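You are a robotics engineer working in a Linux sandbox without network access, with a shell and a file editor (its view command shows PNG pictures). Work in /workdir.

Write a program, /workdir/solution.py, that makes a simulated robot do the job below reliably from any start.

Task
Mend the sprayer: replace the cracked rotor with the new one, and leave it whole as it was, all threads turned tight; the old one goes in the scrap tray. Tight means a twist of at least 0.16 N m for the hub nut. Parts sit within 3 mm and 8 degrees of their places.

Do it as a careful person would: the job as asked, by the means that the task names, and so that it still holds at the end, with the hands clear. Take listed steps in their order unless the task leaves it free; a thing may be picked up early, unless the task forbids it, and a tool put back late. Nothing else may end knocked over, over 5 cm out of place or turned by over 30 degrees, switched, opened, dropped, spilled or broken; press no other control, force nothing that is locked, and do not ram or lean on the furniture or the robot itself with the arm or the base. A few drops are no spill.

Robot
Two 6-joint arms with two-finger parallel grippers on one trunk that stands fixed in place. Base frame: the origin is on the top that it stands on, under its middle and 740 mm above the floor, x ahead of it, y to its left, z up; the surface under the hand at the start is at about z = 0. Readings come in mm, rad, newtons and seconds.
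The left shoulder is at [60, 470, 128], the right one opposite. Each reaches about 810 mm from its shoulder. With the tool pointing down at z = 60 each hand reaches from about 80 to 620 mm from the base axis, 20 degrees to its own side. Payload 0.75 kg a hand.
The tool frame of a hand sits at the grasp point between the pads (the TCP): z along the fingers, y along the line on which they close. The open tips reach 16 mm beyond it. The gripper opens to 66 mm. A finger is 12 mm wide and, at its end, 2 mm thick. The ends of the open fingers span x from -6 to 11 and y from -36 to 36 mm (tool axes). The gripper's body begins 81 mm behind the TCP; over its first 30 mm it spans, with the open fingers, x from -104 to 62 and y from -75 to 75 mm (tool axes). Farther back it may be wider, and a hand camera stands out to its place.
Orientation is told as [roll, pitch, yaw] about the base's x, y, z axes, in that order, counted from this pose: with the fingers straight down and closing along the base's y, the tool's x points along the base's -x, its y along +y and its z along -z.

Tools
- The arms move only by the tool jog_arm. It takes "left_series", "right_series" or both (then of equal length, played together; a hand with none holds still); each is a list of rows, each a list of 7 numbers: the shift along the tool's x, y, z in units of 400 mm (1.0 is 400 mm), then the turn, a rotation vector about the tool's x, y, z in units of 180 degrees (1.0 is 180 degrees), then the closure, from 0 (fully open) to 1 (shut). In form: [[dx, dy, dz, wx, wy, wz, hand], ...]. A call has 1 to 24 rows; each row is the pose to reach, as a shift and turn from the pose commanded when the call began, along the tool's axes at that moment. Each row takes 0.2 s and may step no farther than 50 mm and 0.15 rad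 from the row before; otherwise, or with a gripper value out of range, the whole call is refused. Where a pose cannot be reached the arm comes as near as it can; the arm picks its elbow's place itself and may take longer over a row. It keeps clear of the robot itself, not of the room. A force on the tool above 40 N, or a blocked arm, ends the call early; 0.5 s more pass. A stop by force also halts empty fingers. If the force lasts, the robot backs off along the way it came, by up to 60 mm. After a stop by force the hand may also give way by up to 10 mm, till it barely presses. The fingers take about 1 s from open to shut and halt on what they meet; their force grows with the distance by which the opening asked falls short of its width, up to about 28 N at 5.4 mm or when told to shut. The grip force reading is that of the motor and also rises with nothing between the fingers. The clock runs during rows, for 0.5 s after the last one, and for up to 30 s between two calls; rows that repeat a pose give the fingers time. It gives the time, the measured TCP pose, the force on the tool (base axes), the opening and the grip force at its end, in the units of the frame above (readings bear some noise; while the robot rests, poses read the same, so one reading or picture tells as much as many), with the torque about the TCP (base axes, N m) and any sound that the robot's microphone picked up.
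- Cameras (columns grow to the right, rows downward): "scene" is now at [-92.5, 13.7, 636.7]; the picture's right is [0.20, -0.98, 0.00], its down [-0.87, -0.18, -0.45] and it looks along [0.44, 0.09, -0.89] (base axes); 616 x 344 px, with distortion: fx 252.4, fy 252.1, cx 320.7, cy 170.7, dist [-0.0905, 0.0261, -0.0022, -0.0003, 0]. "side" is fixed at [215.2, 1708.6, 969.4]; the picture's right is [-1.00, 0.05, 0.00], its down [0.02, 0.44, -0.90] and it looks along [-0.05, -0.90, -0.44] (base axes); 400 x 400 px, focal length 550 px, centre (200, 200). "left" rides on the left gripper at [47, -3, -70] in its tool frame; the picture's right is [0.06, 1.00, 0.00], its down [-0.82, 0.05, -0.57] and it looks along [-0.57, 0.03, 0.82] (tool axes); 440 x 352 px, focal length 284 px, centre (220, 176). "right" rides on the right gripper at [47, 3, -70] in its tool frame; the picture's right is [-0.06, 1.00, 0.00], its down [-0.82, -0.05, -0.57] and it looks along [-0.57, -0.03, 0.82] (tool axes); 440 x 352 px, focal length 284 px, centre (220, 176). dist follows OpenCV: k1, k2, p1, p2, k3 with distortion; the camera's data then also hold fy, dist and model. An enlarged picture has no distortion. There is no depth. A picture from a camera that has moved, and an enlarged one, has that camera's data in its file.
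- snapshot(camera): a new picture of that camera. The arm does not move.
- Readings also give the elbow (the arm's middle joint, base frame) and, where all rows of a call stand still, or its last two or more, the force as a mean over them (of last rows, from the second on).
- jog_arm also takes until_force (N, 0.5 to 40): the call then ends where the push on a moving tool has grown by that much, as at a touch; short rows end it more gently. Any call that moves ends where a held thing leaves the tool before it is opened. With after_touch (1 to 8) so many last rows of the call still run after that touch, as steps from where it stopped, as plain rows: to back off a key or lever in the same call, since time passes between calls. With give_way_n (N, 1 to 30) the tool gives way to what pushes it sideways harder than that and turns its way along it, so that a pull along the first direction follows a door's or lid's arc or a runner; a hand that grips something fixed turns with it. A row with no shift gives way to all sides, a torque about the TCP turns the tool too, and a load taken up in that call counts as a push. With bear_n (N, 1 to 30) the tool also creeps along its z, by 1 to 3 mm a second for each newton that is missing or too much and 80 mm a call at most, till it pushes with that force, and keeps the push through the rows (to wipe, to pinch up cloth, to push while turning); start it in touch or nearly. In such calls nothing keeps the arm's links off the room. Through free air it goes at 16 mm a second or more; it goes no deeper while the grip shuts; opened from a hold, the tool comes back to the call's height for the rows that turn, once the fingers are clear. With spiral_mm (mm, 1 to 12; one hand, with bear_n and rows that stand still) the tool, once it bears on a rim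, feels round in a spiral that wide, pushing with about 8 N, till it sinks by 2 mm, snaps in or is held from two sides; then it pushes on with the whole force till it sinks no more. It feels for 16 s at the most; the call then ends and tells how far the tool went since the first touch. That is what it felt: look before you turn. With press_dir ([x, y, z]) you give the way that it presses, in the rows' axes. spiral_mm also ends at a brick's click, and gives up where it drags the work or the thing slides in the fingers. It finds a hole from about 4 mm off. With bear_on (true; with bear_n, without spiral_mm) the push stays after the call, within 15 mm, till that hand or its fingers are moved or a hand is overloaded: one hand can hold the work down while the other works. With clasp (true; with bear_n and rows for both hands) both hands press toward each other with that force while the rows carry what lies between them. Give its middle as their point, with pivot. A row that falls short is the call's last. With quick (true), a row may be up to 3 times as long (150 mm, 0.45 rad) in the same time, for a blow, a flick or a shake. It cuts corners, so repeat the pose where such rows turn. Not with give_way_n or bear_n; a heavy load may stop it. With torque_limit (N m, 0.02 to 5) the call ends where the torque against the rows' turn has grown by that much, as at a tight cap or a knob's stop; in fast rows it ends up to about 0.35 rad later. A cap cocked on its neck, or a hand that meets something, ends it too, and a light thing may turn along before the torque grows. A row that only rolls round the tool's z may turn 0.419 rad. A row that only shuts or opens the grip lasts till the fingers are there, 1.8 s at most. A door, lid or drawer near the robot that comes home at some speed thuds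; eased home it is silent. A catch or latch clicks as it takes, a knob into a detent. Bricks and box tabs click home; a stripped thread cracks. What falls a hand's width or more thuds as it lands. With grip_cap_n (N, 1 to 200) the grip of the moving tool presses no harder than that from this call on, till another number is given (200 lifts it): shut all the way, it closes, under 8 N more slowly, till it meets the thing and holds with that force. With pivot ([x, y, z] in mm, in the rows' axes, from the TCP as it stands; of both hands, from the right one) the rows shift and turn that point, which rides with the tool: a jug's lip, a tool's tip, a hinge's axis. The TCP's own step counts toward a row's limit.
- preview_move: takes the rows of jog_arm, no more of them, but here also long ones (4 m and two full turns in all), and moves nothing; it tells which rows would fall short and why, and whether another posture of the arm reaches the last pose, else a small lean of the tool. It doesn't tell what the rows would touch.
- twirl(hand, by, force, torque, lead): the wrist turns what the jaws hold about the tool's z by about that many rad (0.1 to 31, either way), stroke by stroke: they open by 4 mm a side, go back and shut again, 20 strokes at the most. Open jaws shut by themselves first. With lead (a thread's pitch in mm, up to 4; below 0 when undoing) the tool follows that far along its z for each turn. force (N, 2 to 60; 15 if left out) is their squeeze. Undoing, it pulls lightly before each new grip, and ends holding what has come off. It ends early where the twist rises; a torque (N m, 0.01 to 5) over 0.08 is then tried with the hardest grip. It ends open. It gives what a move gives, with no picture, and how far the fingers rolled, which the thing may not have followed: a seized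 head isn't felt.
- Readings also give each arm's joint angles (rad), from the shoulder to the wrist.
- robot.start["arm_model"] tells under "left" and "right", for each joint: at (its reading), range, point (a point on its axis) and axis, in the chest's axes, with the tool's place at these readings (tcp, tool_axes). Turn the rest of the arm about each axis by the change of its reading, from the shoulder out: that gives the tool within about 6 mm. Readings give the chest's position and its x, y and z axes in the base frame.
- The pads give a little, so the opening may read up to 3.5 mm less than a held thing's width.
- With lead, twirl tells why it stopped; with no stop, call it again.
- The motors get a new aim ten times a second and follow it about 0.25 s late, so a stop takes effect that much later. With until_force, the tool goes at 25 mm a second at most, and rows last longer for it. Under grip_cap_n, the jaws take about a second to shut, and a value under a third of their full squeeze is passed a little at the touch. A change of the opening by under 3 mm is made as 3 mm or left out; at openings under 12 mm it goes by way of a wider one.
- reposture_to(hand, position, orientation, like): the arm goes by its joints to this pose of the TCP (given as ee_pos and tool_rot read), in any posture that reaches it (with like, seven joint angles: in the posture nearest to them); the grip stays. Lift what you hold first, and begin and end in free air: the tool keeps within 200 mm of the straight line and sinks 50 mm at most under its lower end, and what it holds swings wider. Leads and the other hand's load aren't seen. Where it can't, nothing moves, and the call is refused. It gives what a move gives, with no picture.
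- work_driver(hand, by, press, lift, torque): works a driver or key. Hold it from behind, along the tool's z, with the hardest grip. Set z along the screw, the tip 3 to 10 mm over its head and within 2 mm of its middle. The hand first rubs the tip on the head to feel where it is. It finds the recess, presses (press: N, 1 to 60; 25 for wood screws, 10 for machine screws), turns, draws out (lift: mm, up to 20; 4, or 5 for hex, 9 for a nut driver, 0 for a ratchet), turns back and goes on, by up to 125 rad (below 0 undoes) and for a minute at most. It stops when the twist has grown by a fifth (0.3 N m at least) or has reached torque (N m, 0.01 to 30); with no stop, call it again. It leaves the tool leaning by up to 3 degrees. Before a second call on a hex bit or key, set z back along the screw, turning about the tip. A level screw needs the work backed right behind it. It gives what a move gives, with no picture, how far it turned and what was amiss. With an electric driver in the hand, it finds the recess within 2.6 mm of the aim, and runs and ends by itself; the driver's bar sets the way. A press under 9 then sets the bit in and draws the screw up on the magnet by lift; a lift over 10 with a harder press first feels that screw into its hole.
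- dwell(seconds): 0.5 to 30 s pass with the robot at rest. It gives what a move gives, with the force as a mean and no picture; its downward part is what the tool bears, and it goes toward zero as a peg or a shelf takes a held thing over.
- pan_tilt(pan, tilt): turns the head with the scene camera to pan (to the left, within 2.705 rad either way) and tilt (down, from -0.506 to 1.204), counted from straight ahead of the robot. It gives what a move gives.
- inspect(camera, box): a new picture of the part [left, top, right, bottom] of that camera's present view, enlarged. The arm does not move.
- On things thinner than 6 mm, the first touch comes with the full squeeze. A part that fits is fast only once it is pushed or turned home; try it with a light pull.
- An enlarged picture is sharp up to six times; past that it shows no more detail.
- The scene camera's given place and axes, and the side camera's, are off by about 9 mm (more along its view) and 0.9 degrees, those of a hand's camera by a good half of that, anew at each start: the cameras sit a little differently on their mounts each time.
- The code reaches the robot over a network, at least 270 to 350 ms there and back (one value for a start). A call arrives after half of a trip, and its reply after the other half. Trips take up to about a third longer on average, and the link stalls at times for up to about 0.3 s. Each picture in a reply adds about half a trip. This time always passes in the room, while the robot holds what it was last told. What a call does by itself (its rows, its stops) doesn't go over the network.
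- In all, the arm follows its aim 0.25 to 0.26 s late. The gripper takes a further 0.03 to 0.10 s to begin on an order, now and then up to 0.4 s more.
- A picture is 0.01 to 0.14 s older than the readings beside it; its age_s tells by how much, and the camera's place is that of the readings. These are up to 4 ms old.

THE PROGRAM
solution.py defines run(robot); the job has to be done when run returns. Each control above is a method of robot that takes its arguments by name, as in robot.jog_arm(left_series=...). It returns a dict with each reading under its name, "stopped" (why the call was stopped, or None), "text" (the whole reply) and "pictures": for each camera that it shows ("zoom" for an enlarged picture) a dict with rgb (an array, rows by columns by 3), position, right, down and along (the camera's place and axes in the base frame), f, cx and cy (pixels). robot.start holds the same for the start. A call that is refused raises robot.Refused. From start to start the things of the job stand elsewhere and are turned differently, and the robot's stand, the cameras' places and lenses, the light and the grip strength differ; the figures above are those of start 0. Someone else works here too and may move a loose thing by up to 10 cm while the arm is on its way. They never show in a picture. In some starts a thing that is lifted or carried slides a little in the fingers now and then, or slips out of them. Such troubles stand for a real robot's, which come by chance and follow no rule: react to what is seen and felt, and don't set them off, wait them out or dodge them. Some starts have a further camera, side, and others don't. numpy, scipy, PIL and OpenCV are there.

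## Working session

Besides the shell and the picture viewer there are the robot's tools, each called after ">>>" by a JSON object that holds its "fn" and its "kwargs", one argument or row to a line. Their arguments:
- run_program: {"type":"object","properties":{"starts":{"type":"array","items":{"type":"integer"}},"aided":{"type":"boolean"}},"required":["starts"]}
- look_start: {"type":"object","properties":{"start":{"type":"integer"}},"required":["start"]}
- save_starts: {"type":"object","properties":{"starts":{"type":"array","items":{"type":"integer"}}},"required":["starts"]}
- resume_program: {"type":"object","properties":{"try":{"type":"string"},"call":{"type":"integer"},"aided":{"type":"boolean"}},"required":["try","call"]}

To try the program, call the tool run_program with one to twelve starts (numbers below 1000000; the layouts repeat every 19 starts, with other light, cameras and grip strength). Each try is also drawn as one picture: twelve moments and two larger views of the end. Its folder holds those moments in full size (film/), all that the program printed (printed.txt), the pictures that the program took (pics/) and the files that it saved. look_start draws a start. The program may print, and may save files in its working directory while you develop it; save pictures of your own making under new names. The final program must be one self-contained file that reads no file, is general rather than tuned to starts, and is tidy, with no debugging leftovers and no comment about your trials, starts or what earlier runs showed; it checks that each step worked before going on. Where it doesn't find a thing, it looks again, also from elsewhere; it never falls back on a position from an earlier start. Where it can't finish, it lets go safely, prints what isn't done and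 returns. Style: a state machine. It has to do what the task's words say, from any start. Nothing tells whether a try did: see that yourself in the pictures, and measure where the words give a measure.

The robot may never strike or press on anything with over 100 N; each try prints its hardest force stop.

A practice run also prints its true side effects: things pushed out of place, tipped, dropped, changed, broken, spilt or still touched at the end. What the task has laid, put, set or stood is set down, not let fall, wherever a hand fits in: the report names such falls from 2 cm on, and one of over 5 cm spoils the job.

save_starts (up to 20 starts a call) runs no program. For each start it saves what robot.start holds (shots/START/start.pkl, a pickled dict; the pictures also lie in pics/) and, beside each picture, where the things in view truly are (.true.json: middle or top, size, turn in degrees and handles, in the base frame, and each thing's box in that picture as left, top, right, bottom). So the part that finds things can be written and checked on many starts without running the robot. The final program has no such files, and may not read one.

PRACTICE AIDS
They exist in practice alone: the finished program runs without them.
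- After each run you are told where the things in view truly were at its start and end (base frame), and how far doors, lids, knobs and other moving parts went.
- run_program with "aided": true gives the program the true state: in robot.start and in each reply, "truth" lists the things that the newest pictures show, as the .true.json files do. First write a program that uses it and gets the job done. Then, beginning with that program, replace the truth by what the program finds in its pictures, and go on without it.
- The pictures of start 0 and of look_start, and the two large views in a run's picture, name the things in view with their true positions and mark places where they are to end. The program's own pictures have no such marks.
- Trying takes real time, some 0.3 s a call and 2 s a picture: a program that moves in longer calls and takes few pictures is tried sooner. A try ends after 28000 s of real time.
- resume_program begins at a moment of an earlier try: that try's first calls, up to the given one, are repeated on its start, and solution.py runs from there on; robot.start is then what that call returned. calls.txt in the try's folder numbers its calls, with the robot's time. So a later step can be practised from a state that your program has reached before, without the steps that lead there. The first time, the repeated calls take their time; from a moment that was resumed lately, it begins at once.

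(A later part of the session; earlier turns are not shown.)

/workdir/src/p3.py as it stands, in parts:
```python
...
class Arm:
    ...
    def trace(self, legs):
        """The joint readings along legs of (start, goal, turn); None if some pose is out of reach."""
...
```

>>> {"fn": "run_program", "kwargs": {
  "starts": [108,111,101,102,103,105,106,107,109,110,112,104],
  "aided": true
}}

```text
start 108: the program ran to its end; ended at 920 s after 543 calls; force stops 0; side effects: none; picture: runs/027_start108/film.png
truly, at the start (base frame, mm): new rotor middle [241.0, 342.0, 11.0], turned -156.0 degrees; thrust ring middle [298.0, 50.0, 103.0], turned -90.0 degrees; hub nut middle [298.0, 50.0, 123.0], turned -90.0 degrees; cracked rotor middle [298.0, 50.0, 86.0], turned -90.0 degrees; leaflet middle [566.0, 73.0, 133.0], turned -102.0 degrees; scrap tray middle [199.0, -280.0, 18.0], turned -9.0 degrees; long chime bar middle [8.0, -90.0, 3.0], turned -95.0 degrees
truly, at the end (base frame, mm): new rotor middle [298.0, 51.0, 86.0], turned -90.0 degrees; thrust ring middle [299.0, 51.0, 103.0], turned -146.0 degrees; hub nut middle [298.0, 50.0, 123.0], turned 122.0 degrees; cracked rotor middle [200.0, -283.0, 15.0], turned 170.0 degrees; wash scrap tray top [198.0, -282.0, 4.0], turned -9.0 degrees; scrap tray middle [198.0, -282.0, 18.0], turned -9.0 degrees
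scrap_old_rotor: the cracked rotor slipped out of the right hand
scrap_old_rotor: the cracked rotor slipped out of the right hand
scrap_old_rotor: the cracked rotor slipped out of the right hand
scrap_old_rotor: the cracked rotor slipped out of the right hand
fit_new_rotor: the new rotor slipped out of the left hand
The hub nut is on its seat, tightened to a reading of 0.50 N m.
The sprayer is mended.

start 111: the program ran to its end; ended at 1905 s after 907 calls; force stops 0; side effects: wash arm worn was dropped, not set down; picture: runs/027_start111/film.png
truly, at the start (base frame, mm): new rotor middle [88.0, 242.0, 11.0], turned 25.0 degrees; thrust ring middle [198.0, 50.0, 103.0], turned -90.0 degrees; hub nut middle [198.0, 50.0, 123.0], turned -90.0 degrees; cracked rotor middle [198.0, 50.0, 86.0], turned -90.0 degrees; leaflet middle [481.0, 93.0, 133.0], turned -92.0 degrees; scrap tray middle [83.0, -260.0, 18.0], turned -20.0 degrees
truly, at the end (base frame, mm): new rotor middle [88.0, 242.0, 11.0], turned 25.0 degrees; thrust ring middle [276.0, 377.0, 6.0], turned -90.0 degrees; hub nut middle [286.0, 275.0, 14.0], turned 134.0 degrees; cracked rotor middle [159.0, -116.0, 26.0], turned -57.0 degrees; scrap tray middle [77.0, -271.0, 18.0], turned -22.0 degrees; leaflet middle [481.0, 93.0, 133.0], turned -92.0 degrees
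scrap_old_rotor: the cracked rotor slipped out of the right hand
scrap_old_rotor: the cracked rotor slipped out of the right hand
scrap_old_rotor: the cracked rotor slipped out of the right hand
scrap_old_rotor: the cracked rotor is not found
scrap_old_rotor: the fingers do not get around the cracked rotor
scrap_old_rotor: the fingers do not get around the cracked rotor
scrap_old_rotor: the fingers do not get around the cracked rotor
scrap_old_rotor: the fingers do not get around the cracked rotor
scrap_old_rotor: the fingers do not get around the cracked rotor
scrap_old_rotor: the fingers do not get around the cracked rotor
scrap_old_rotor: the cracked rotor is not found
scrap_old_rotor: the cracked rotor is not found
scrap_old_rotor: the fingers do not get around the cracked rotor
Not done: put the cracked rotor in the tray, fit the new rotor, refit the thrust ring, refit and tighten the hub nut.

start 101: the program ran to its end; ended at 857 s after 489 calls; force stops 0; side effects: none; picture: runs/027_start101/film.png
truly, at the start (base frame, mm): new rotor middle [264.0, 307.0, 11.0], turned -119.0 degrees; thrust ring middle [298.0, 50.0, 103.0], turned -90.0 degrees; hub nut middle [298.0, 50.0, 123.0], turned -90.0 degrees; cracked rotor middle [298.0, 50.0, 86.0], turned -90.0 degrees; wash scrap tray top [329.0, -302.0, 4.0], turned 8.0 degrees; leaflet middle [520.0, 156.0, 133.0], turned -81.0 degrees; scrap tray middle [329.0, -302.0, 18.0], turned 8.0 degrees; long chime bar middle [8.0, -90.0, 3.0], turned -95.0 degrees
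truly, at the end (base frame, mm): new rotor middle [297.0, 51.0, 86.0], turned -90.0 degrees; thrust ring middle [297.0, 51.0, 103.0], turned -7.0 degrees; hub nut middle [298.0, 50.0, 123.0], turned -57.0 degrees; cracked rotor middle [331.0, -303.0, 15.0], turned -172.0 degrees; wash scrap tray top [329.0, -302.0, 4.0], turned 8.0 degrees; scrap tray middle [329.0, -302.0, 18.0], turned 8.0 degrees; leaflet middle [520.0, 156.0, 133.0], turned -81.0 degrees
scrap_old_rotor: the cracked rotor slipped out of the right hand
scrap_old_rotor: the cracked rotor slipped out of the right hand
scrap_old_rotor: the cracked rotor slipped out of the right hand
fit_new_rotor: the new rotor slipped out of the left hand
fit_new_rotor: the new rotor slipped out of the left hand
The hub nut is on its seat, tightened to a reading of 0.46 N m.
The sprayer is mended.

start 102: the program ran to its end; ended at 1951 s after 1105 calls; force stops 0; side effects: none; picture: runs/027_start102/film.png
truly, at the start (base frame, mm): new rotor middle [180.0, 338.0, 11.0], turned -174.0 degrees; thrust ring middle [248.0, 50.0, 103.0], turned -90.0 degrees; hub nut middle [248.0, 50.0, 123.0], turned -90.0 degrees; cracked rotor middle [248.0, 50.0, 86.0], turned -90.0 degrees; wash scrap tray top [187.0, -236.0, 4.0], turned -5.0 degrees; leaflet middle [563.0, 66.0, 133.0], turned -88.0 degrees; scrap tray middle [187.0, -236.0, 18.0], turned -5.0 degrees
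truly, at the end (base frame, mm): new rotor middle [180.0, 338.0, 11.0], turned -174.0 degrees; thrust ring middle [-9.0, 206.0, 6.0], turned -87.0 degrees; hub nut middle [248.0, 238.0, 14.0], turned -48.0 degrees; cracked rotor middle [111.0, 14.0, 11.0], turned -79.0 degrees; wash scrap tray top [187.0, -236.0, 4.0], turned -5.0 degrees; scrap tray middle [187.0, -236.0, 18.0], turned -5.0 degrees
scrap_old_rotor: the cracked rotor slipped out of the right hand
scrap_old_rotor: the fingers do not get around the cracked rotor
scrap_old_rotor: the fingers do not get around the cracked rotor
scrap_old_rotor: the fingers do not get around the cracked rotor
scrap_old_rotor: the fingers do not get around the cracked rotor
scrap_old_rotor: the fingers do not get around the cracked rotor
scrap_old_rotor: the fingers do not get around the cracked rotor
scrap_old_rotor: the fingers do not get around the cracked rotor
scrap_old_rotor: the fingers do not get around the cracked rotor
scrap_old_rotor: the fingers do not get around the cracked rotor
scrap_old_rotor: the fingers do not get around the cracked rotor
scrap_old_rotor: the fingers do not get around the cracked rotor
scrap_old_rotor: the fingers do not get around the cracked rotor
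Not done: put the cracked rotor in the tray, fit the new rotor, refit the thrust ring, refit and tighten the hub nut.

start 103: the program ran to its end; ended at 989 s after 577 calls; force stops 0; side effects: none; picture: runs/027_start103/film.png
truly, at the start (base frame, mm): new rotor middle [253.0, 338.0, 11.0], turned -107.0 degrees; thrust ring middle [398.0, 50.0, 103.0], turned -90.0 degrees; hub nut middle [398.0, 50.0, 123.0], turned -90.0 degrees; cracked rotor middle [398.0, 50.0, 86.0], turned -90.0 degrees; wash scrap tray top [512.0, -235.0, 4.0], turned 1.0 degrees; long chime bar middle [108.0, -90.0, 3.0], turned -95.0 degrees; short chime bar middle [48.0, 130.0, 3.0], turned -79.0 degrees; scrap tray middle [512.0, -235.0, 18.0], turned 1.0 degrees; leaflet middle [658.0, 121.0, 133.0], turned -88.0 degrees
truly, at the end (base frame, mm): new rotor middle [397.0, 51.0, 86.0], turned -90.0 degrees; thrust ring middle [397.0, 51.0, 103.0], turned -90.0 degrees; hub nut middle [398.0, 50.0, 123.0], turned -55.0 degrees; cracked rotor middle [497.0, -258.0, 15.0], turned -175.0 degrees; wash scrap tray top [509.0, -258.0, 4.0], turned 5.0 degrees; long chime bar middle [108.0, -90.0, 3.0], turned -95.0 degrees; short chime bar middle [48.0, 130.0, 3.0], turned -79.0 degrees; scrap tray middle [509.0, -258.0, 18.0], turned 5.0 degrees
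scrap_old_rotor: the cracked rotor slipped out of the right hand
scrap_old_rotor: the cracked rotor slipped out of the right hand
scrap_old_rotor: the cracked rotor slipped out of the right hand
fit_new_rotor: the new rotor slipped out of the left hand
The hub nut is on its seat, tightened to a reading of 0.47 N m.
The sprayer is mended.

start 105: the program ran to its end; ended at 1178 s after 570 calls; force stops 6, the hardest at 50 N; side effects: wash arm worn was dropped, not set down; picture: runs/027_start105/film.png
truly, at the start (base frame, mm): new rotor middle [46.0, 274.0, 11.0], turned -136.0 degrees; thrust ring middle [198.0, 0.0, 103.0], turned -90.0 degrees; hub nut middle [198.0, 0.0, 123.0], turned -90.0 degrees; cracked rotor middle [198.0, 0.0, 86.0], turned -90.0 degrees; leaflet middle [458.0, 115.0, 133.0], turned -101.0 degrees; scrap tray middle [186.0, -228.0, 18.0], turned 6.0 degrees
truly, at the end (base frame, mm): new rotor middle [46.0, 274.0, 11.0], turned -136.0 degrees; thrust ring middle [254.0, 280.0, 6.0], turned -91.0 degrees; hub nut middle [193.0, 199.0, 14.0], turned -40.0 degrees; cracked rotor middle [79.0, 64.0, 26.0], turned -87.0 degrees; wash scrap tray top [195.0, -227.0, 4.0], turned 5.0 degrees; scrap tray middle [195.0, -227.0, 18.0], turned 5.0 degrees; leaflet middle [458.0, 115.0, 133.0], turned -101.0 degrees
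scrap_old_rotor: the cracked rotor slipped out of the right hand
scrap_old_rotor: the right arm finds no way there
scrap_old_rotor: the fingers do not get around the cracked rotor
scrap_old_rotor: the fingers do not get around the cracked rotor
scrap_old_rotor: the fingers do not get around the cracked rotor
scrap_old_rotor: the fingers do not get around the cracked rotor
scrap_old_rotor: the right arm was stopped: stopped in row 10 (right hand): the force on the tool passed its limit at 50 N (the readings are from after the stop); the commanded pose is now the measured one
scrap_old_rotor: the right arm was stopped: stopped in row 8 (right hand): the force on the tool passed its limit at 49 N (the readings are from after the stop); the commanded pose is now the measured one
scrap_old_rotor: the right arm was stopped: stopped in row 8 (right hand): the force on the tool passed its limit at 50 N (the readings are from after the stop); the commanded pose is now the measured one
scrap_old_rotor: the right arm was stopped: stopped in row 8 (right hand): the force on the tool passed its limit at 50 N (the readings are from after the stop); the commanded pose is now the measured one
scrap_old_rotor: the right arm was stopped: stopped in row 8 (right hand): the force on the tool passed its limit at 47 N (the readings are from after the stop); the commanded pose is now the measured one
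scrap_old_rotor: the right arm was stopped: stopped in row 8 (right hand): the force on the tool passed its limit at 42 N (the readings are from after the stop); the commanded pose is now the measured one
scrap_old_rotor: the cracked rotor is not found
Not done: put the cracked rotor in the tray, fit the new rotor, refit the thrust ring, refit and tighten the hub nut.

start 106: the program ran to its end; ended at 1004 s after 588 calls; force stops 0; side effects: none; picture: runs/027_start106/film.png
truly, at the start (base frame, mm): new rotor middle [203.0, 312.0, 11.0], turned 20.0 degrees; thrust ring middle [198.0, 50.0, 103.0], turned -90.0 degrees; hub nut middle [198.0, 50.0, 123.0], turned -90.0 degrees; cracked rotor middle [198.0, 50.0, 86.0], turned -90.0 degrees; leaflet middle [508.0, 55.0, 133.0], turned -92.0 degrees
truly, at the end (base frame, mm): new rotor middle [198.0, 50.0, 86.0], turned -90.0 degrees; thrust ring middle [198.0, 50.0, 103.0], turned -45.0 degrees; hub nut middle [198.0, 50.0, 123.0], turned -56.0 degrees; cracked rotor middle [54.0, -235.0, 15.0], turned 174.0 degrees; wash scrap tray top [59.0, -233.0, 4.0], turned -7.0 degrees; scrap tray middle [59.0, -233.0, 18.0], turned -7.0 degrees
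scrap_old_rotor: the cracked rotor slipped out of the right hand
scrap_old_rotor: the cracked rotor slipped out of the right hand
scrap_old_rotor: the cracked rotor slipped out of the right hand
fit_new_rotor: the new rotor slipped out of the left hand
The hub nut is on its seat, tightened to a reading of 0.46 N m.
The sprayer is mended.

start 107: the program ran to its end; ended at 1474 s after 734 calls; force stops 0; side effects: none; picture: runs/027_start107/film.png
truly, at the start (base frame, mm): new rotor middle [236.0, 333.0, 11.0], turned -157.0 degrees; thrust ring middle [148.0, 50.0, 103.0], turned -90.0 degrees; hub nut middle [148.0, 50.0, 123.0], turned -90.0 degrees; cracked rotor middle [148.0, 50.0, 86.0], turned -90.0 degrees; wash scrap tray top [126.0, -237.0, 4.0], turned 10.0 degrees; leaflet middle [436.0, -37.0, 133.0], turned -88.0 degrees; scrap tray middle [126.0, -237.0, 18.0], turned 10.0 degrees
truly, at the end (base frame, mm): new rotor middle [187.0, 223.0, 26.0], turned 170.0 degrees; thrust ring middle [230.0, 243.0, 6.0], turned -90.0 degrees; hub nut middle [43.0, 239.0, 14.0], turned 95.0 degrees; cracked rotor middle [128.0, -241.0, 15.0], turned -171.0 degrees; wash scrap tray top [127.0, -234.0, 4.0], turned 9.0 degrees; scrap tray middle [127.0, -234.0, 18.0], turned 9.0 degrees; leaflet middle [437.0, -37.0, 133.0], turned -88.0 degrees
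scrap_old_rotor: the cracked rotor slipped out of the right hand
scrap_old_rotor: the cracked rotor slipped out of the right hand
scrap_old_rotor: the cracked rotor slipped out of the right hand
scrap_old_rotor: the cracked rotor slipped out of the right hand
scrap_old_rotor: the cracked rotor slipped out of the right hand
fit_new_rotor: the new rotor slipped out of the left hand
recover: the new rotor is not found
fit_new_rotor: the new rotor is not found
fit_new_rotor: the new rotor is not found
fit_new_rotor: the new rotor is not found
fit_new_rotor: the new rotor is not found
fit_new_rotor: the new rotor is not found
fit_new_rotor: the new rotor is not found
fit_new_rotor: the new rotor is not found
fit_new_rotor: the new rotor is not found
fit_new_rotor: the new rotor is not found
fit_new_rotor: the new rotor is not found
fit_new_rotor: the new rotor is not found
fit_new_rotor: the new rotor is not found
Not done: fit the new rotor, refit the thrust ring, refit and tighten the hub nut.

start 109: the program ran to its end; ended at 1012 s after 593 calls; force stops 0; side effects: none; picture: runs/027_start109/film.png
truly, at the start (base frame, mm): new rotor middle [249.0, 336.0, 11.0], turned 103.0 degrees; thrust ring middle [298.0, 50.0, 103.0], turned -90.0 degrees; hub nut middle [298.0, 50.0, 123.0], turned -90.0 degrees; cracked rotor middle [298.0, 50.0, 86.0], turned -90.0 degrees; wash scrap tray top [313.0, -238.0, 4.0], turned -6.0 degrees; scrap tray middle [313.0, -238.0, 18.0], turned -6.0 degrees; leaflet middle [622.0, 38.0, 133.0], turned -89.0 degrees; long chime bar middle [8.0, -90.0, 3.0], turned -95.0 degrees
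truly, at the end (base frame, mm): new rotor middle [297.0, 50.0, 86.0], turned -90.0 degrees; thrust ring middle [297.0, 51.0, 103.0], turned -90.0 degrees; hub nut middle [298.0, 50.0, 123.0], turned -58.0 degrees; cracked rotor middle [315.0, -257.0, 15.0], turned 174.0 degrees; wash scrap tray top [308.0, -255.0, 4.0], turned -7.0 degrees; scrap tray middle [308.0, -255.0, 18.0], turned -7.0 degrees
scrap_old_rotor: the cracked rotor slipped out of the right hand
scrap_old_rotor: the cracked rotor slipped out of the right hand
scrap_old_rotor: the cracked rotor slipped out of the right hand
scrap_old_rotor: the cracked rotor slipped out of the right hand
fit_new_rotor: the new rotor slipped out of the left hand
The hub nut is on its seat, tightened to a reading of 0.52 N m.
The sprayer is mended.

start 110: the program ran to its end; ended at 1429 s after 677 calls; force stops 5, the hardest at 61 N; side effects: wash arm worn was dropped, not set down; picture: runs/027_start110/film.png
truly, at the start (base frame, mm): new rotor middle [294.0, 335.0, 11.0], turned 102.0 degrees; thrust ring middle [298.0, 50.0, 103.0], turned -90.0 degrees; hub nut middle [298.0, 50.0, 123.0], turned -90.0 degrees; cracked rotor middle [298.0, 50.0, 86.0], turned -90.0 degrees; scrap tray middle [219.0, -228.0, 18.0], turned 14.0 degrees; leaflet middle [557.0, 55.0, 133.0], turned -103.0 degrees; long chime bar middle [8.0, -90.0, 3.0], turned -95.0 degrees
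truly, at the end (base frame, mm): new rotor middle [294.0, 335.0, 11.0], turned 102.0 degrees; thrust ring middle [209.0, 243.0, 6.0], turned -89.0 degrees; hub nut middle [139.0, 171.0, 14.0], turned 123.0 degrees; cracked rotor middle [66.0, 35.0, 14.0], turned 105.0 degrees; wash scrap tray top [219.0, -236.0, 4.0], turned 12.0 degrees; scrap tray middle [219.0, -236.0, 18.0], turned 12.0 degrees
scrap_old_rotor: the cracked rotor slipped out of the right hand
scrap_old_rotor: the cracked rotor slipped out of the right hand
scrap_old_rotor: the fingers do not get around the cracked rotor
scrap_old_rotor: the fingers do not get around the cracked rotor
scrap_old_rotor: the fingers do not get around the cracked rotor
scrap_old_rotor: the fingers do not get around the cracked rotor
scrap_old_rotor: the fingers do not get around the cracked rotor
scrap_old_rotor: the fingers do not get around the cracked rotor
scrap_old_rotor: the right arm was stopped: stopped in row 7 (right hand): the force on the tool passed its limit at 47 N (the readings are from after the stop); the commanded pose is now the measured one
scrap_old_rotor: the right arm was stopped: stopped in row 7 (right hand): the force on the tool passed its limit at 46 N (the readings are from after the stop); the commanded pose is now the measured one
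scrap_old_rotor: the right arm was stopped: stopped in row 7 (right hand): the force on the tool passed its limit at 47 N (the readings are from after the stop); the commanded pose is now the measured one
scrap_old_rotor: the right arm was stopped: stopped in row 7 (right hand): the force on the tool passed its limit at 57 N (the readings are from after the stop); the commanded pose is now the measured one
scrap_old_rotor: the right arm was stopped: stopped in row 7 (right hand): the force on the tool passed its limit at 61 N (the readings are from after the stop); the commanded pose is now the measured one
Not done: put the cracked rotor in the tray, fit the new rotor, refit the thrust ring, refit and tighten the hub nut.

start 112: the program ran to its end; ended at 5037 s after 3059 calls; force stops 0; side effects: none; picture: runs/027_start112/film.png
truly, at the start (base frame, mm): new rotor middle [403.0, 285.0, 11.0], turned 160.0 degrees; thrust ring middle [398.0, 50.0, 103.0], turned -90.0 degrees; hub nut middle [398.0, 50.0, 123.0], turned -90.0 degrees; cracked rotor middle [398.0, 50.0, 86.0], turned -90.0 degrees; wash scrap tray top [360.0, -307.0, 4.0], turned 10.0 degrees; long chime bar middle [108.0, -90.0, 3.0], turned -95.0 degrees; scrap tray middle [360.0, -307.0, 18.0], turned 10.0 degrees; short chime bar middle [48.0, 130.0, 3.0], turned -79.0 degrees
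truly, at the end (base frame, mm): new rotor middle [478.0, 263.0, 11.0], turned 135.0 degrees; thrust ring middle [226.0, 157.0, 6.0], turned -79.0 degrees; hub nut middle [202.0, 60.0, 14.0], turned 118.0 degrees; cracked rotor middle [364.0, -308.0, 15.0], turned -170.0 degrees; wash scrap tray top [360.0, -307.0, 4.0], turned 10.0 degrees; scrap tray middle [360.0, -307.0, 18.0], turned 10.0 degrees; short chime bar middle [48.0, 130.0, 3.0], turned -79.0 degrees; long chime bar middle [108.0, -90.0, 3.0], turned -95.0 degrees
scrap_old_rotor: the cracked rotor slipped out of the right hand
scrap_old_rotor: the cracked rotor slipped out of the right hand
scrap_old_rotor: the cracked rotor slipped out of the right hand
scrap_old_rotor: the cracked rotor slipped out of the right hand
fit_new_rotor: the new rotor slipped out of the left hand
park_new_rotor: the new rotor slipped out of the left hand
fit_new_rotor: the new rotor slipped out of the left hand
Not done: fit the new rotor, refit the thrust ring, refit and tighten the hub nut.

start 104: the program ran to its end; ended at 954 s after 545 calls; force stops 0; side effects: none; picture: runs/027_start104/film.png
truly, at the start (base frame, mm): new rotor middle [389.0, 226.0, 11.0], turned 169.0 degrees; thrust ring middle [398.0, 50.0, 103.0], turned -90.0 degrees; hub nut middle [398.0, 50.0, 123.0], turned -90.0 degrees; cracked rotor middle [398.0, 50.0, 86.0], turned -90.0 degrees; scrap tray middle [469.0, -293.0, 18.0], turned 5.0 degrees; long chime bar middle [108.0, -90.0, 3.0], turned -95.0 degrees; short chime bar middle [48.0, 130.0, 3.0], turned -79.0 degrees
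truly, at the end (base frame, mm): new rotor middle [397.0, 51.0, 86.0], turned 90.0 degrees; thrust ring middle [397.0, 51.0, 103.0], turned -90.0 degrees; hub nut middle [398.0, 50.0, 123.0], turned -61.0 degrees; cracked rotor middle [461.0, -294.0, 15.0], turned -175.0 degrees; wash scrap tray top [469.0, -293.0, 4.0], turned 5.0 degrees; scrap tray middle [469.0, -293.0, 18.0], turned 5.0 degrees; long chime bar middle [108.0, -90.0, 3.0], turned -95.0 degrees; short chime bar middle [48.0, 130.0, 3.0], turned -79.0 degrees
scrap_old_rotor: the cracked rotor slipped out of the right hand
scrap_old_rotor: the cracked rotor slipped out of the right hand
scrap_old_rotor: the cracked rotor slipped out of the right hand
fit_new_rotor: the new rotor slipped out of the left hand
The hub nut is on its seat, tightened to a reading of 0.54 N m.
The sprayer is mended.
```

```bash
cd /workdir && cat > dev/drops.py <<'E'
import sys,glob,re
for r in sys.argv[1:]:
  for d in sorted(glob.glob('/workdir/runs/%s*'%r.replace('/','_start'))):
    print('==',d.split('/')[-1]); last=None; n=0; on=False; k=0; nf=0
    for l in open(d+'/trace.txt'):
        l=re.sub(r' +',' ',l.strip()).replace('[ ','[').replace(' ]',']')
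        m=re.match(r'#(\d+)',l)
        if m: n=int(m.group(1))
        if l.startswith('FORCED') or 'held thing left' in l:
            print('#%d'%n, 'DROP '+l[l.index('from'):] if l.startswith('FORCED') else 'SLIP'); on=True; k=0; nf=0
        elif l.startswith('fit v') and 'rotor' in l and 'hold' not in l: last=l; nf+=1
        elif l.startswith('grip') and on and 'rotor' in l:
            k+=1
            if k<=3: print('   #%d %s | %dfits %s'%(n,l[5:].replace('crowding','c').replace('cracked rotor','old').replace('new rotor','new'),nf,re.sub(r'fit (v\d+) \w+ rotor',r'\1',last).replace('edged ','e').replace('fill ','f').replace('spill ','s').replace('play ','p'))); nf=0
            if k==4: print('   ...')
        elif 'set_down>release' in l and on: print('   #%d set down'%n)
E
python3 dev/drops.py 027/101 027/102 027/103 027/104 027/105 027/106 027/107 027/108 027/109 027/110 027/111 027/112 | cut -c1-175
```

```text
== 027_start101
#157 DROP from spindle [59.7 -271.2]
   #165 old h62 tilt -0.1 along 0 c 0 | 2fits v41 [307. -175.5 21.2] h62 t(-7.9 9.3) e0.83 f0.96 s0.07 p0.7 TRUE [302.0, -175.0, 32.0] y-119.0 t11
   #171 old h233 tilt 0.5 along 0 c 0 | 5fits v44 [291.3 -165.7 19.2] h53 t(-10.8 8.5) e0.82 f0.98 s0.05 p0.6 TRUE [285.0, -164.0, 30.0] y-129.0 t11
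#190 DROP from spindle [-15.4 -119.2]
   #200 old h26 tilt -0.0 along 0 c 0 | 2fits v49 [233.3 -132.9 4.8] h26 t(2.1 1.5) e0.95 f1.00 s0.00 p0.9 TRUE [229.0, -133.0, 11.0] y26.0 t180
#219 DROP from spindle [-66.4 -116.9]
   #226 old h288 tilt 0.1 along 0 c 2 | 2fits v55 [116.9 -104.9 0.4] h108 t(-0.9 -1.8) e0.70 f0.96 s0.08 p0.9 TRUE [113.0, -106.0, 11.0] y108.0 t180
   #259 set down
   #266 new h241 tilt -0.0 along 0 c 9 | 5fits v65 [271.5 305.8 0.8] h61 t(-0.1 -0.0) e0.99 f0.97 s0.00 p0.6 TRUE [264.0, 307.0, 11.0] y-119.0 t0
#282 SLIP
   #288 new h236 tilt -0.0 along 0 c 7 | 2fits v71 [270.8 306.9 2.5] h56 t(-1.2 1.4) e0.95 f0.97 s0.00 p0.7 TRUE [263.0, 308.0, 11.0] y-124.0 t0
#300 SLIP
   #306 new h236 tilt -0.0 along 0 c 8 | 2fits v76 [266. 311.1 2.5] h56 t(-1.2 1.2) e0.95 f0.97 s0.00 p0.7 TRUE [258.0, 312.0, 11.0] y-124.0 t0
== 027_start102
#168 DROP from spindle [-5.1 -11.9]
   #181 old h280 tilt 0.3 along 50 c 53 | 14fits v43 [105.5 22.4 -18.5] h100 t(10.9 0.8) e0.88 f0.94 s0.04 p1.5 TRUE [111.0, 14.0, 11.0] y-79.0 t0
   #192 old h281 tilt 0.2 along 100 c 28 | 4fits v47 [115.9 13.4 -2.9] h101 t(-0.2 0.7) e0.96 f0.98 s0.00 p0.2 TRUE [111.0, 14.0, 11.0] y-79.0 t0
   #205 old h101 tilt -0.0 along 50 c 100 | 3fits v50 [116.1 13.7 -1.8] h101 t(2.2 0.4) e0.93 f0.97 s0.00 p0.3 TRUE [111.0, 14.0, 11.0] y-79.0 t0
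   ...
== 027_start103
#170 DROP from spindle [48.2 -138.5]
   #180 old h171 tilt -0.0 along 0 c 46 | 2fits v41 [408.6 -115.1 2.8] h171 t(1.6 -0.8) e0.96 f1.00 s0.00 p0.6 TRUE [414.0, -111.0, 11.0] y171.0 t180
   #194 old h351 tilt -0.0 along 0 c 44 | 7fits v46 [409.2 -114. 3.2] h171 t(-0.4 -0.4) e1.00 f1.00 s0.00 p0.7 TRUE [414.0, -111.0, 11.0] y171.0 t180
   #210 old h171 tilt -0.0 along 0 c 16 | 5fits v49 [414.5 -110.6 9.8] h171 t(-30.5 -0.1) e0.58 f0.93 s0.01 p0.3 TRUE [414.0, -111.0, 11.0] y171.0 t180
   ...
#254 DROP from spindle [-43.7 -146.4]
   #261 old h148 tilt -0.0 along 0 c 47 | 2fits v58 [363.3 -125.2 2.6] h148 t(2.0 -0.7) e0.99 f1.00 s0.01 p0.7 TRUE [368.0, -122.0, 11.0] y148.0 t180
   #276 old h328 tilt -0.0 along 0 c 46 | 7fits v63 [361.8 -126.6 2.1] h148 t(0.8 -0.8) e1.00 f1.00 s0.00 p0.7 TRUE [367.0, -124.0, 11.0] y148.0 t180
#299 DROP from spindle [-45.8 -68.4]
   #310 old h124 tilt -0.0 along 0 c 6 | 2fits v68 [223.5 -72.1 -1.8] h124 t(-0.8 -0.1) e0.67 f0.86 s0.03 p0.7 TRUE [229.0, -69.0, 11.0] y124.0 t0
   #336 set down
   #344 new h253 tilt -0.0 along 0 c 10 | 5fits v78 [251.3 335.8 -0.3] h73 t(-0.1 -0.2) e0.98 f0.97 s0.00 p0.6 TRUE [253.0, 338.0, 11.0] y-107.0 t0
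   #352 new h258 tilt -0.0 along 0 c 23 | 3fits v80 [202.6 314.7 -0.] h78 t(-0.4 0.1) e0.95 f0.92 s0.00 p0.3 TRUE [203.0, 318.0, 11.0] y-102.0 t0
#374 DROP from spindle [4.4 11.1]
   #389 new h292 tilt -0.0 along 0 c 102 | 40fits v89 [504.8 241.6 -2.8] h112 t(1.2 -0.5) e0.98 f0.98 s0.04 p1.4 TRUE [504.0, 243.0, 11.0] y-69.0 t0
== 027_start104
#181 DROP from spindle [85.4 -115.3]
   #191 old h1 tilt -0.0 along 0 c 0 | 12fits v43 [434.4 -66.6 58.] h1 t(1.2 -3.7) e0.56 f0.86 s0.30 p1.9 TRUE [553.0, -100.0, 11.0] y-108.0 t0
   #201 old h353 tilt 0.6 along 0 c 9 | 6fits v46 [77.8 -85.5 -0.4] h173 t(1.5 4.6) e0.64 f0.98 s0.11 p1.6 TRUE [553.0, -100.0, 11.0] y-108.0 t0
   #208 old h-0 tilt -0.1 along 50 c 0 | 11fits v48 [435.1 -64.5 51.3] h-0 t(-2.2 -5.2) e0.59 f0.89 s0.30 p1.8 TRUE [553.0, -100.0, 11.0] y-108.0 t0
   ...
#242 DROP from spindle [-7. -59.2]
   #251 old h188 tilt 0.1 along 0 c 61 | 6fits v55 [389.5 -111.9 -18.4] h8 t(13.8 0.5) e0.84 f0.99 s0.09 p1.5 TRUE [373.0, -119.0, 11.0] y-172.0 t0
#274 DROP from spindle [63.2 -225.]
   #285 old h193 tilt -0.0 along 0 c 23 | 1fits v61 [428.7 -165.1 -1.5] h13 t(0.6 -0.4) e0.95 f0.99 s0.00 p0.7 TRUE [419.0, -162.0, 11.0] y-167.0 t0
   #316 set down
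   #323 new h349 tilt -0.0 along 0 c 47 | 5fits v71 [400.1 222. 0.4] h169 t(0.1 -0.0) e0.98 f0.97 s0.00 p0.6 TRUE [389.0, 226.0, 11.0] y169.0 t0
#342 DROP from spindle [-7.3 29.7]
   #355 new h341 tilt -0.0 along 0 c 0 | 38fits v80 [280.9 259.1 0.4] h161 t(1.8 -0.3) e0.99 f0.97 s0.00 p0.6 TRUE [270.0, 263.0, 11.0] y160.0 t0
== 027_start105
#169 DROP from spindle [-53.4 -47.]
   #178 old h278 tilt 0.2 along 100 c 19 | 15fits v42 [57.7 -36.6 -13.5] h98 t(1.8 -7.4) e0.58 f0.86 s0.22 p2.0 TRUE [75.0, -39.0, 26.0] y-78.0 t90
   #184 old h283 tilt 0.2 along 50 c 85 | 2fits v44 [87.9 -54. -21.3] h103 t(-4.7 -3.7) e0.65 f0.94 s0.13 p0.7 TRUE [71.0, -39.0, 27.0] y-75.0 t99
   #200 old h358 tilt -0.0 along 0 c 21 | 40fits v49 [171.9 -119.7 52.3] h178 t(-3.6 -2.7) e0.67 f0.74 s0.19 p2.0 TRUE [77.0, -37.0, 26.0] y-78.0 t90
   ...
== 027_start106
#180 DROP from spindle [13.3 -75.1]
   #189 old h342 tilt -0.0 along 0 c 13 | 3fits v44 [211.4 -13.3 59.8] h162 t(1.1 -0.0) e0.89 f0.91 s0.15 p0.4 TRUE [212.0, -11.0, 71.0] y-17.0 t0
#210 DROP from spindle [-25.4 -185.4]
   #219 old h153 tilt -0.0 along 0 c 43 | 1fits v50 [176.2 -132.1 -2.] h153 t(-6.7 0.6) e1.00 f1.00 s0.00 p0.7 TRUE [177.0, -130.0, 11.0] y-27.0 t0
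#248 DROP from spindle [0.4 -12.]
   #259 old h111 tilt -0.0 along 0 c 102 | 6fits v57 [362.8 -122.6 5.7] h111 t(2.2 6.4) e0.64 f0.93 s0.05 p1.8 TRUE [366.0, -122.0, 11.0] y115.0 t180
   #294 set down
   #303 new h200 tilt -0.0 along 0 c 6 | 5fits v67 [203.3 311. 4.4] h20 t(-0.1 0.0) e0.92 f0.98 s0.01 p0.9 TRUE [203.0, 312.0, 11.0] y20.0 t0
#323 DROP from spindle [-102.9 139.7]
   #330 new h44 tilt 0.4 along 0 c 50 | 2fits v73 [97.2 187.4 1.1] h-136 t(9.0 -0.2) e0.95 f0.98 s0.01 p0.7 TRUE [96.0, 189.0, 11.0] y-136.0 t0
   #342 new h44 tilt 0.1 along 0 c 24 | 3fits v76 [94.4 187.6 1.4] h-136 t(-0.1 1.1) e0.89 f0.97 s0.00 p0.2 TRUE [96.0, 189.0, 11.0] y-136.0 t0
   #353 new h-136 tilt -0.3 along 0 c 30 | 3fits v79 [94.5 187.6 1.2] h-136 t(-0.3 0.4) e0.90 f0.96 s0.01 p0.2 TRUE [96.0, 189.0, 11.0] y-136.0 t0
   ...
   #397 set down
== 027_start107
#173 DROP from spindle [61.4 -103.4]
   #182 old h47 tilt -0.0 along 0 c 111 | 6fits v42 [266.3 -59.5 -34.9] h47 t(3.5 0.9) e0.68 f0.95 s0.00 p1.5 TRUE [245.0, -83.0, 31.0] y-135.0 t75
   #203 old h224 tilt 0.1 along 50 c 72 | 17fits v47 [242.1 -63.2 -16.7] h44 t(-4.6 2.4) e0.73 f0.97 s0.13 p1.9 TRUE [245.0, -83.0, 31.0] y-135.0 t75
   #225 old h223 tilt -0.0 along 75 c 75 | 12fits v50 [240.7 -62.9 -19.5] h43 t(-3.1 0.1) e0.70 f0.97 s0.15 p2.2 TRUE [245.0, -83.0, 31.0] y-135.0 t75
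   ...
#292 SLIP
   #309 old h209 tilt 0.1 along 0 c 31 | 1fits v59 [225. -64.3 11.1] h29 t(12.4 -6.1) e0.96 f1.00 s0.09 p0.7 TRUE [229.0, -69.0, 24.0] y-152.0 t11
   #337 old h29 tilt -0.0 along -50 c 40 | 3fits v63 [223.8 -65.1 12.7] h29 t(10.4 -5.5) e0.88 f0.99 s0.08 p0.2 TRUE [229.0, -69.0, 24.0] y-152.0 t11
#365 DROP from spindle [28.7 -145.4]
   #372 old h197 tilt -0.0 along 0 c 44 | 2fits v68 [185.2 -113.6 5.7] h17 t(-2.3 0.6) e0.83 f0.99 s0.00 p0.6 TRUE [188.0, -113.0, 11.0] y17.0 t180
#408 SLIP
   #416 old h190 tilt -0.0 along 0 c 43 | 1fits v73 [182.2 -105.5 3.6] h10 t(2.5 -0.5) e1.00 f0.99 s0.00 p0.7 TRUE [185.0, -105.0, 11.0] y10.0 t180
#466 DROP from spindle [56.3 -71.6]
   #473 old h70 tilt -0.0 along 0 c 100 | 2fits v79 [268.4 -39.2 8.3] h70 t(-3.2 -3.4) e0.76 f0.98 s0.15 p0.9 TRUE [272.0, -39.0, 19.0] y-111.0 t20
   #507 set down
   #514 new h203 tilt -0.0 along 0 c 8 | 5fits v89 [233.5 331.5 1.9] h23 t(0.2 0.1) e0.97 f0.98 s0.00 p0.7 TRUE [236.0, 333.0, 11.0] y-157.0 t0
#532 DROP from spindle [27.2 158.8]
== 027_start108
#160 SLIP
   #167 old h109 tilt -0.0 along 0 c 101 | 7fits v42 [136.6 19.2 -12.8] h109 t(-0.2 -0.6) e0.86 f0.93 s0.00 p1.6 TRUE [140.0, 14.0, 11.0] y-71.0 t0
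#192 DROP from spindle [-112.6 -226.9]
   #199 old h120 tilt -0.0 along 0 c 38 | 2fits v48 [233.2 -152.9 18.6] h120 t(4.7 8.4) e0.78 f0.97 s0.03 p0.7 TRUE [233.0, -146.0, 26.0] y-59.0 t169
#221 DROP from spindle [-60.9 -233.8]
   #228 old h106 tilt -0.1 along 0 c 0 | 2fits v54 [273.5 -172.6 26.1] h106 t(3.1 5.9) e0.89 f0.98 s0.13 p0.6 TRUE [274.0, -166.0, 34.0] y-74.0 t173
   #232 old h106 tilt -0.0 along 0 c 0 | 2fits v56 [297.3 -162.7 26.4] h106 t(2.5 4.6) e0.78 f0.98 s0.16 p0.3 TRUE [297.0, -155.0, 33.0] y-74.0 t174
   #242 old h286 tilt 0.4 along 0 c 0 | 6fits v59 [324. -154.2 24.4] h106 t(2.2 5.0) e0.90 f0.98 s0.10 p0.7 TRUE [324.0, -147.0, 32.0] y-73.0 t174
#268 DROP from spindle [36.5 -174.8]
   #278 old h220 tilt 0.3 along 0 c 47 | 2fits v66 [332.8 -141.5 3.] h40 t(0.4 0.3) e0.99 f1.00 s0.02 p0.6 TRUE [333.0, -135.0, 11.0] y-139.0 t180
   #311 set down
   #318 new h203 tilt -0.0 along 0 c 0 | 5fits v76 [244.5 337.2 1.2] h23 t(0.2 0.0) e0.98 f0.97 s0.00 p0.7 TRUE [241.0, 342.0, 11.0] y-156.0 t0
#342 DROP from spindle [-18.7 33.3]
   #355 new h260 tilt -0.0 along 0 c 0 | 44fits v85 [186.9 172.7 8.] h80 t(-20.6 2.0) e0.84 f0.94 s0.00 p0.8 TRUE [181.0, 179.0, 19.0] y-100.0 t18
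== 027_start109
#163 SLIP
   #169 old h-89 tilt 0.1 along 0 c 0 | 1fits v40 [299.4 54.1 74.5] h-89 t(-0.1 0.3) e0.78 f0.87 s0.00 p0.3 TRUE [298.0, 50.0, 86.0] y-89.0 t0
#201 DROP from spindle [12.8 -119.7]
   #211 old h326 tilt 0.4 along 0 c 74 | 2fits v46 [262.2 -90.5 -2.7] h146 t(8.2 -4.5) e0.88 f1.00 s0.11 p1.0 TRUE [267.0, -91.0, 16.0] y-34.0 t173
   #223 old h147 tilt -0.1 along -100 c 9 | 3fits v50 [267. -91.3 4.2] h147 t(12.7 -4.1) e0.69 f0.98 s0.28 p0.3 TRUE [267.0, -91.0, 16.0] y-34.0 t173
   #251 old h326 tilt -0.0 along 0 c 41 | 7fits v54 [266.1 -87.6 7.] h146 t(0.3 -2.6) e0.97 f1.00 s0.07 p0.7 TRUE [267.0, -91.0, 16.0] y-34.0 t173
#270 DROP from spindle [-1.5 -19.]
   #282 old h300 tilt 0.3 along 0 c 25 | 6fits v60 [102.8 -40.6 -0.5] h120 t(-3.9 -11.2) e0.86 f0.94 s0.02 p1.7 TRUE [110.0, -55.0, 11.0] y-60.0 t180
#307 DROP from spindle [24.5 -66.]
   #319 old h34 tilt -0.1 along 0 c 50 | 10fits v67 [376. -106.3 -2.5] h34 t(1.1 -0.5) e0.96 f0.99 s0.00 p0.6 TRUE [373.0, -109.0, 11.0] y-147.0 t0
   #349 set down
   #356 new h103 tilt -0.0 along 0 c 36 | 5fits v77 [248.4 338.6 3.8] h103 t(-0.0 0.0) e0.96 f0.97 s0.00 p0.8 TRUE [249.0, 336.0, 11.0] y103.0 t0
#382 DROP from spindle [-3.9 34.3]
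   #395 new h343 tilt -0.0 along 0 c 40 | 48fits v86 [244.3 298.1 1.2] h163 t(2.2 0.6) e1.00 f0.98 s0.00 p0.7 TRUE [245.0, 294.0, 11.0] y-17.0 t0
== 027_start110
#163 DROP from spindle [8.9 -60.6]
   #174 old h206 tilt -0.0 along 0 c 38 | 2fits v41 [309.9 -96.6 8.4] h26 t(9.1 -4.1) e0.98 f0.99 s0.10 p0.7 TRUE [321.0, -98.0, 20.0] y-155.0 t8
#207 DROP from spindle [-50.4 -48.5]
   #224 old h182 tilt -0.0 along 0 c 0 | 50fits v52 [311.3 -74.7 64.5] h2 t(3.5 -1.0) e0.61 f0.90 s0.32 p1.9 TRUE [66.0, 35.0, 14.0] y105.0 t2
   #240 old h-2 tilt -0.1 along 0 c 0 | 28fits v59 [312.9 -75.1 65.9] h-2 t(1.3 -8.0) e0.62 f0.90 s0.32 p1.8 TRUE [66.0, 35.0, 14.0] y105.0 t2
   #244 old h176 tilt -0.0 along 0 c 0 | 3fits v60 [208.8 -50.4 65.4] h176 t(-2.0 -2.8) e0.56 f0.77 s0.04 p0.6 TRUE [66.0, 35.0, 14.0] y105.0 t2
   ...
== 027_start111
#161 DROP from spindle [-58.8 -155.1]
   #170 old h189 tilt 0.2 along 0 c 0 | 2fits v41 [162. -139.8 0.4] h9 t(1.2 0.7) e0.96 f0.99 s0.00 p0.6 TRUE [157.0, -144.0, 11.0] y-171.0 t0
#190 DROP from spindle [61. -135.4]
   #197 old h118 tilt -0.0 along 0 c 0 | 2fits v47 [279.9 -111.7 38.6] h118 t(1.3 -15.7) e0.92 f0.98 s0.10 p0.6 TRUE [277.0, -118.0, 44.0] y118.0 t15
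#222 DROP from spindle [-52.7 -173.]
   #240 old h121 tilt -0.0 along 0 c 85 | 47fits v58 [166.2 -84.2 -27.2] h121 t(-16.8 -13.1) e0.58 f0.90 s0.26 p2.1 TRUE [159.0, -116.0, 26.0] y-57.0 t90
   #264 old h162 tilt -0.5 along 0 c 6 | 71fits v68 [190. -69.6 47.1] h162 t(-2.3 16.8) e0.58 f0.70 s0.21 p1.9 TRUE [159.0, -116.0, 26.0] y-57.0 t90
   #289 old h168 tilt -0.0 along 0 c 0 | 63fits v77 [183. -71.5 49.7] h168 t(-3.8 11.1) e0.57 f0.69 s0.21 p1.9 TRUE [159.0, -116.0, 26.0] y-57.0 t90
   ...
== 027_start112
#180 DROP from spindle [-67.5 -299.2]
   #188 old h72 tilt -0.0 along 0 c 0 | 2fits v44 [418.4 -290.4 29.4] h72 t(-2.1 6.1) e0.82 f0.99 s0.06 p0.9 TRUE [424.0, -290.0, 41.0] y-107.0 t180
#209 DROP from spindle [-11.5 -73.8]
   #218 old h41 tilt -0.0 along 0 c 50 | 8fits v51 [416.7 -150.6 -2.4] h41 t(2.8 6.8) e0.94 f1.00 s0.00 p1.4 TRUE [422.0, -153.0, 11.0] y-139.0 t180
#242 DROP from spindle [-92.6 -92.2]
   #249 old h84 tilt -0.0 along 0 c 40 | 2fits v57 [232.1 -12.8 -12.4] h84 t(10.2 -1.6) e0.90 f0.98 s0.12 p0.9 TRUE [243.0, -18.0, 11.0] y-96.0 t0
#272 SLIP
   #278 old h84 tilt -0.0 along 0 c 17 | 1fits v62 [234.2 -16.6 -0.6] h84 t(0.9 -0.3) e1.00 f1.00 s0.01 p0.6 TRUE [240.0, -18.0, 11.0] y-96.0 t0
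   #309 set down
   #316 new h340 tilt -0.0 along 0 c 0 | 5fits v72 [397.4 287.5 2.4] h160 t(-0.3 0.3) e0.99 f0.99 s0.01 p0.7 TRUE [403.0, 285.0, 11.0] y160.0 t0
#332 DROP from spindle [-30.8 28.4]
   #345 new h213 tilt -0.0 along 0 c 12 | 48fits v81 [289.9 207.1 6.3] h33 t(6.8 3.5) e1.00 f1.00 s0.00 p0.7 TRUE [296.0, 202.0, 13.0] y-147.0 t177
   #351 new h33 tilt -0.0 along 0 c 26 | 5fits v83 [289.5 207.4 6.9] h33 t(7.1 3.4) e0.99 f1.00 s0.00 p0.6 TRUE [296.0, 202.0, 13.0] y-147.0 t177
   #360 new h213 tilt 0.3 along 0 c 18 | 6fits v86 [289.7 207.1 6.7] h33 t(6.9 3.6) e0.98 f1.00 s0.00 p0.7 TRUE [296.0, 202.0, 13.0] y-147.0 t177
   ...
   #406 set down
   #483 set down
   #511 set down
   #580 set down
   #611 set down
   #644 set down
   #672 set down
   #700 set down
   #732 set down
   #760 set down
   #788 set down
   #816 set down
   #843 set down
   #875 set down
   #903 set down
   #932 set down
#951 SLIP
   #957 new h129 tilt -0.0 along 50 c 0 | 2fits v244 [460.3 267.5 4.3] h-51 t(7.2 0.4) e0.97 f1.00 s0.00 p0.6 TRUE [465.0, 263.0, 11.0] y129.0 t180
   #993 set down
   #999 new h-46 tilt -0.0 along -50 c 0 | 5fits v253 [468.3 268.7 7.5] h-46 t(-0.0 0.2) e0.90 f1.00 s0.02 p0.8 TRUE [474.0, 264.0, 11.0] y134.0 t180
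   #1030 set down
   #1034 new h-46 tilt -0.0 along -50 c 0 | 5fits v262 [467.6 269.1 7.9] h-46 t(-0.1 0.2) e0.89 f0.99 s0.02 p0.9 TRUE [473.0, 265.0, 11.0] y135.0 t180
#1047 SLIP
   #1053 new h-35 tilt -0.0 along -50 c 7 | 2fits v267 [459.4 264.3 4.5] h-35 t(6.1 0.6) e0.98 f1.00 s0.00 p0.6 TRUE [464.0, 260.0, 11.0] y146.0 t180
   #1077 set down
   #1081 new h-46 tilt -0.0 along -50 c 0 | 5fits v275 [468.2 266.4 5.4] h-46 t(-0.1 0.1) e0.94 f1.00 s0.03 p0.7 TRUE [474.0, 262.0, 11.0] y134.0 t180
   #1106 set down
   #1110 new h-45 tilt -0.0 along -50 c 0 | 5fits v283 [471.5 267.3 8.3] h-45 t(-0.1 0.1) e0.88 f0.99 s0.02 p0.9 TRUE [477.0, 263.0, 11.0] y136.0 t180
   #1139 set down
   ...
   #1167 set down
   #1196 set down
   #1223 set down
   #1254 set down
   #1283 set down
   #1316 set down
   #1349 set down
   #1378 set down
   #1407 set down
   #1434 set down
   #1462 set down
   #1489 set down
   #1522 set down
   #1552 set down
   #1581 set down
   #1609 set down
   #1638 set down
   #1665 set down
   #1692 set down
   #1725 set down
   #1755 set down
   #1782 set down
   #1813 set down
   #1841 set down
   #1869 set down
   #1903 set down
   #1930 set down
   #1958 set down
   #1985 set down
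   #2012 set down
   #2039 set down
   #2068 set down
   #2096 set down
   #2124 set down
   #2154 set down
   #2185 set down
   #2214 set down
   #2243 set down
   #2273 set down
   #2303 set down
   #2333 set down
   #2362 set down
   #2390 set down
   #2420 set down
   #2448 set down
   #2478 set down
   #2508 set down
   #2543 set down
   #2576 set down
   #2604 set down
   #2633 set down
   #2667 set down
   #2696 set down
   #2726 set down
   #2753 set down
   #2780 set down
   #2815 set down
   #2845 set down
   #2876 set down
   #2903 set down
   #2934 set down
   #2962 set down
   #2989 set down
   #3025 set down
   #3054 set down
```

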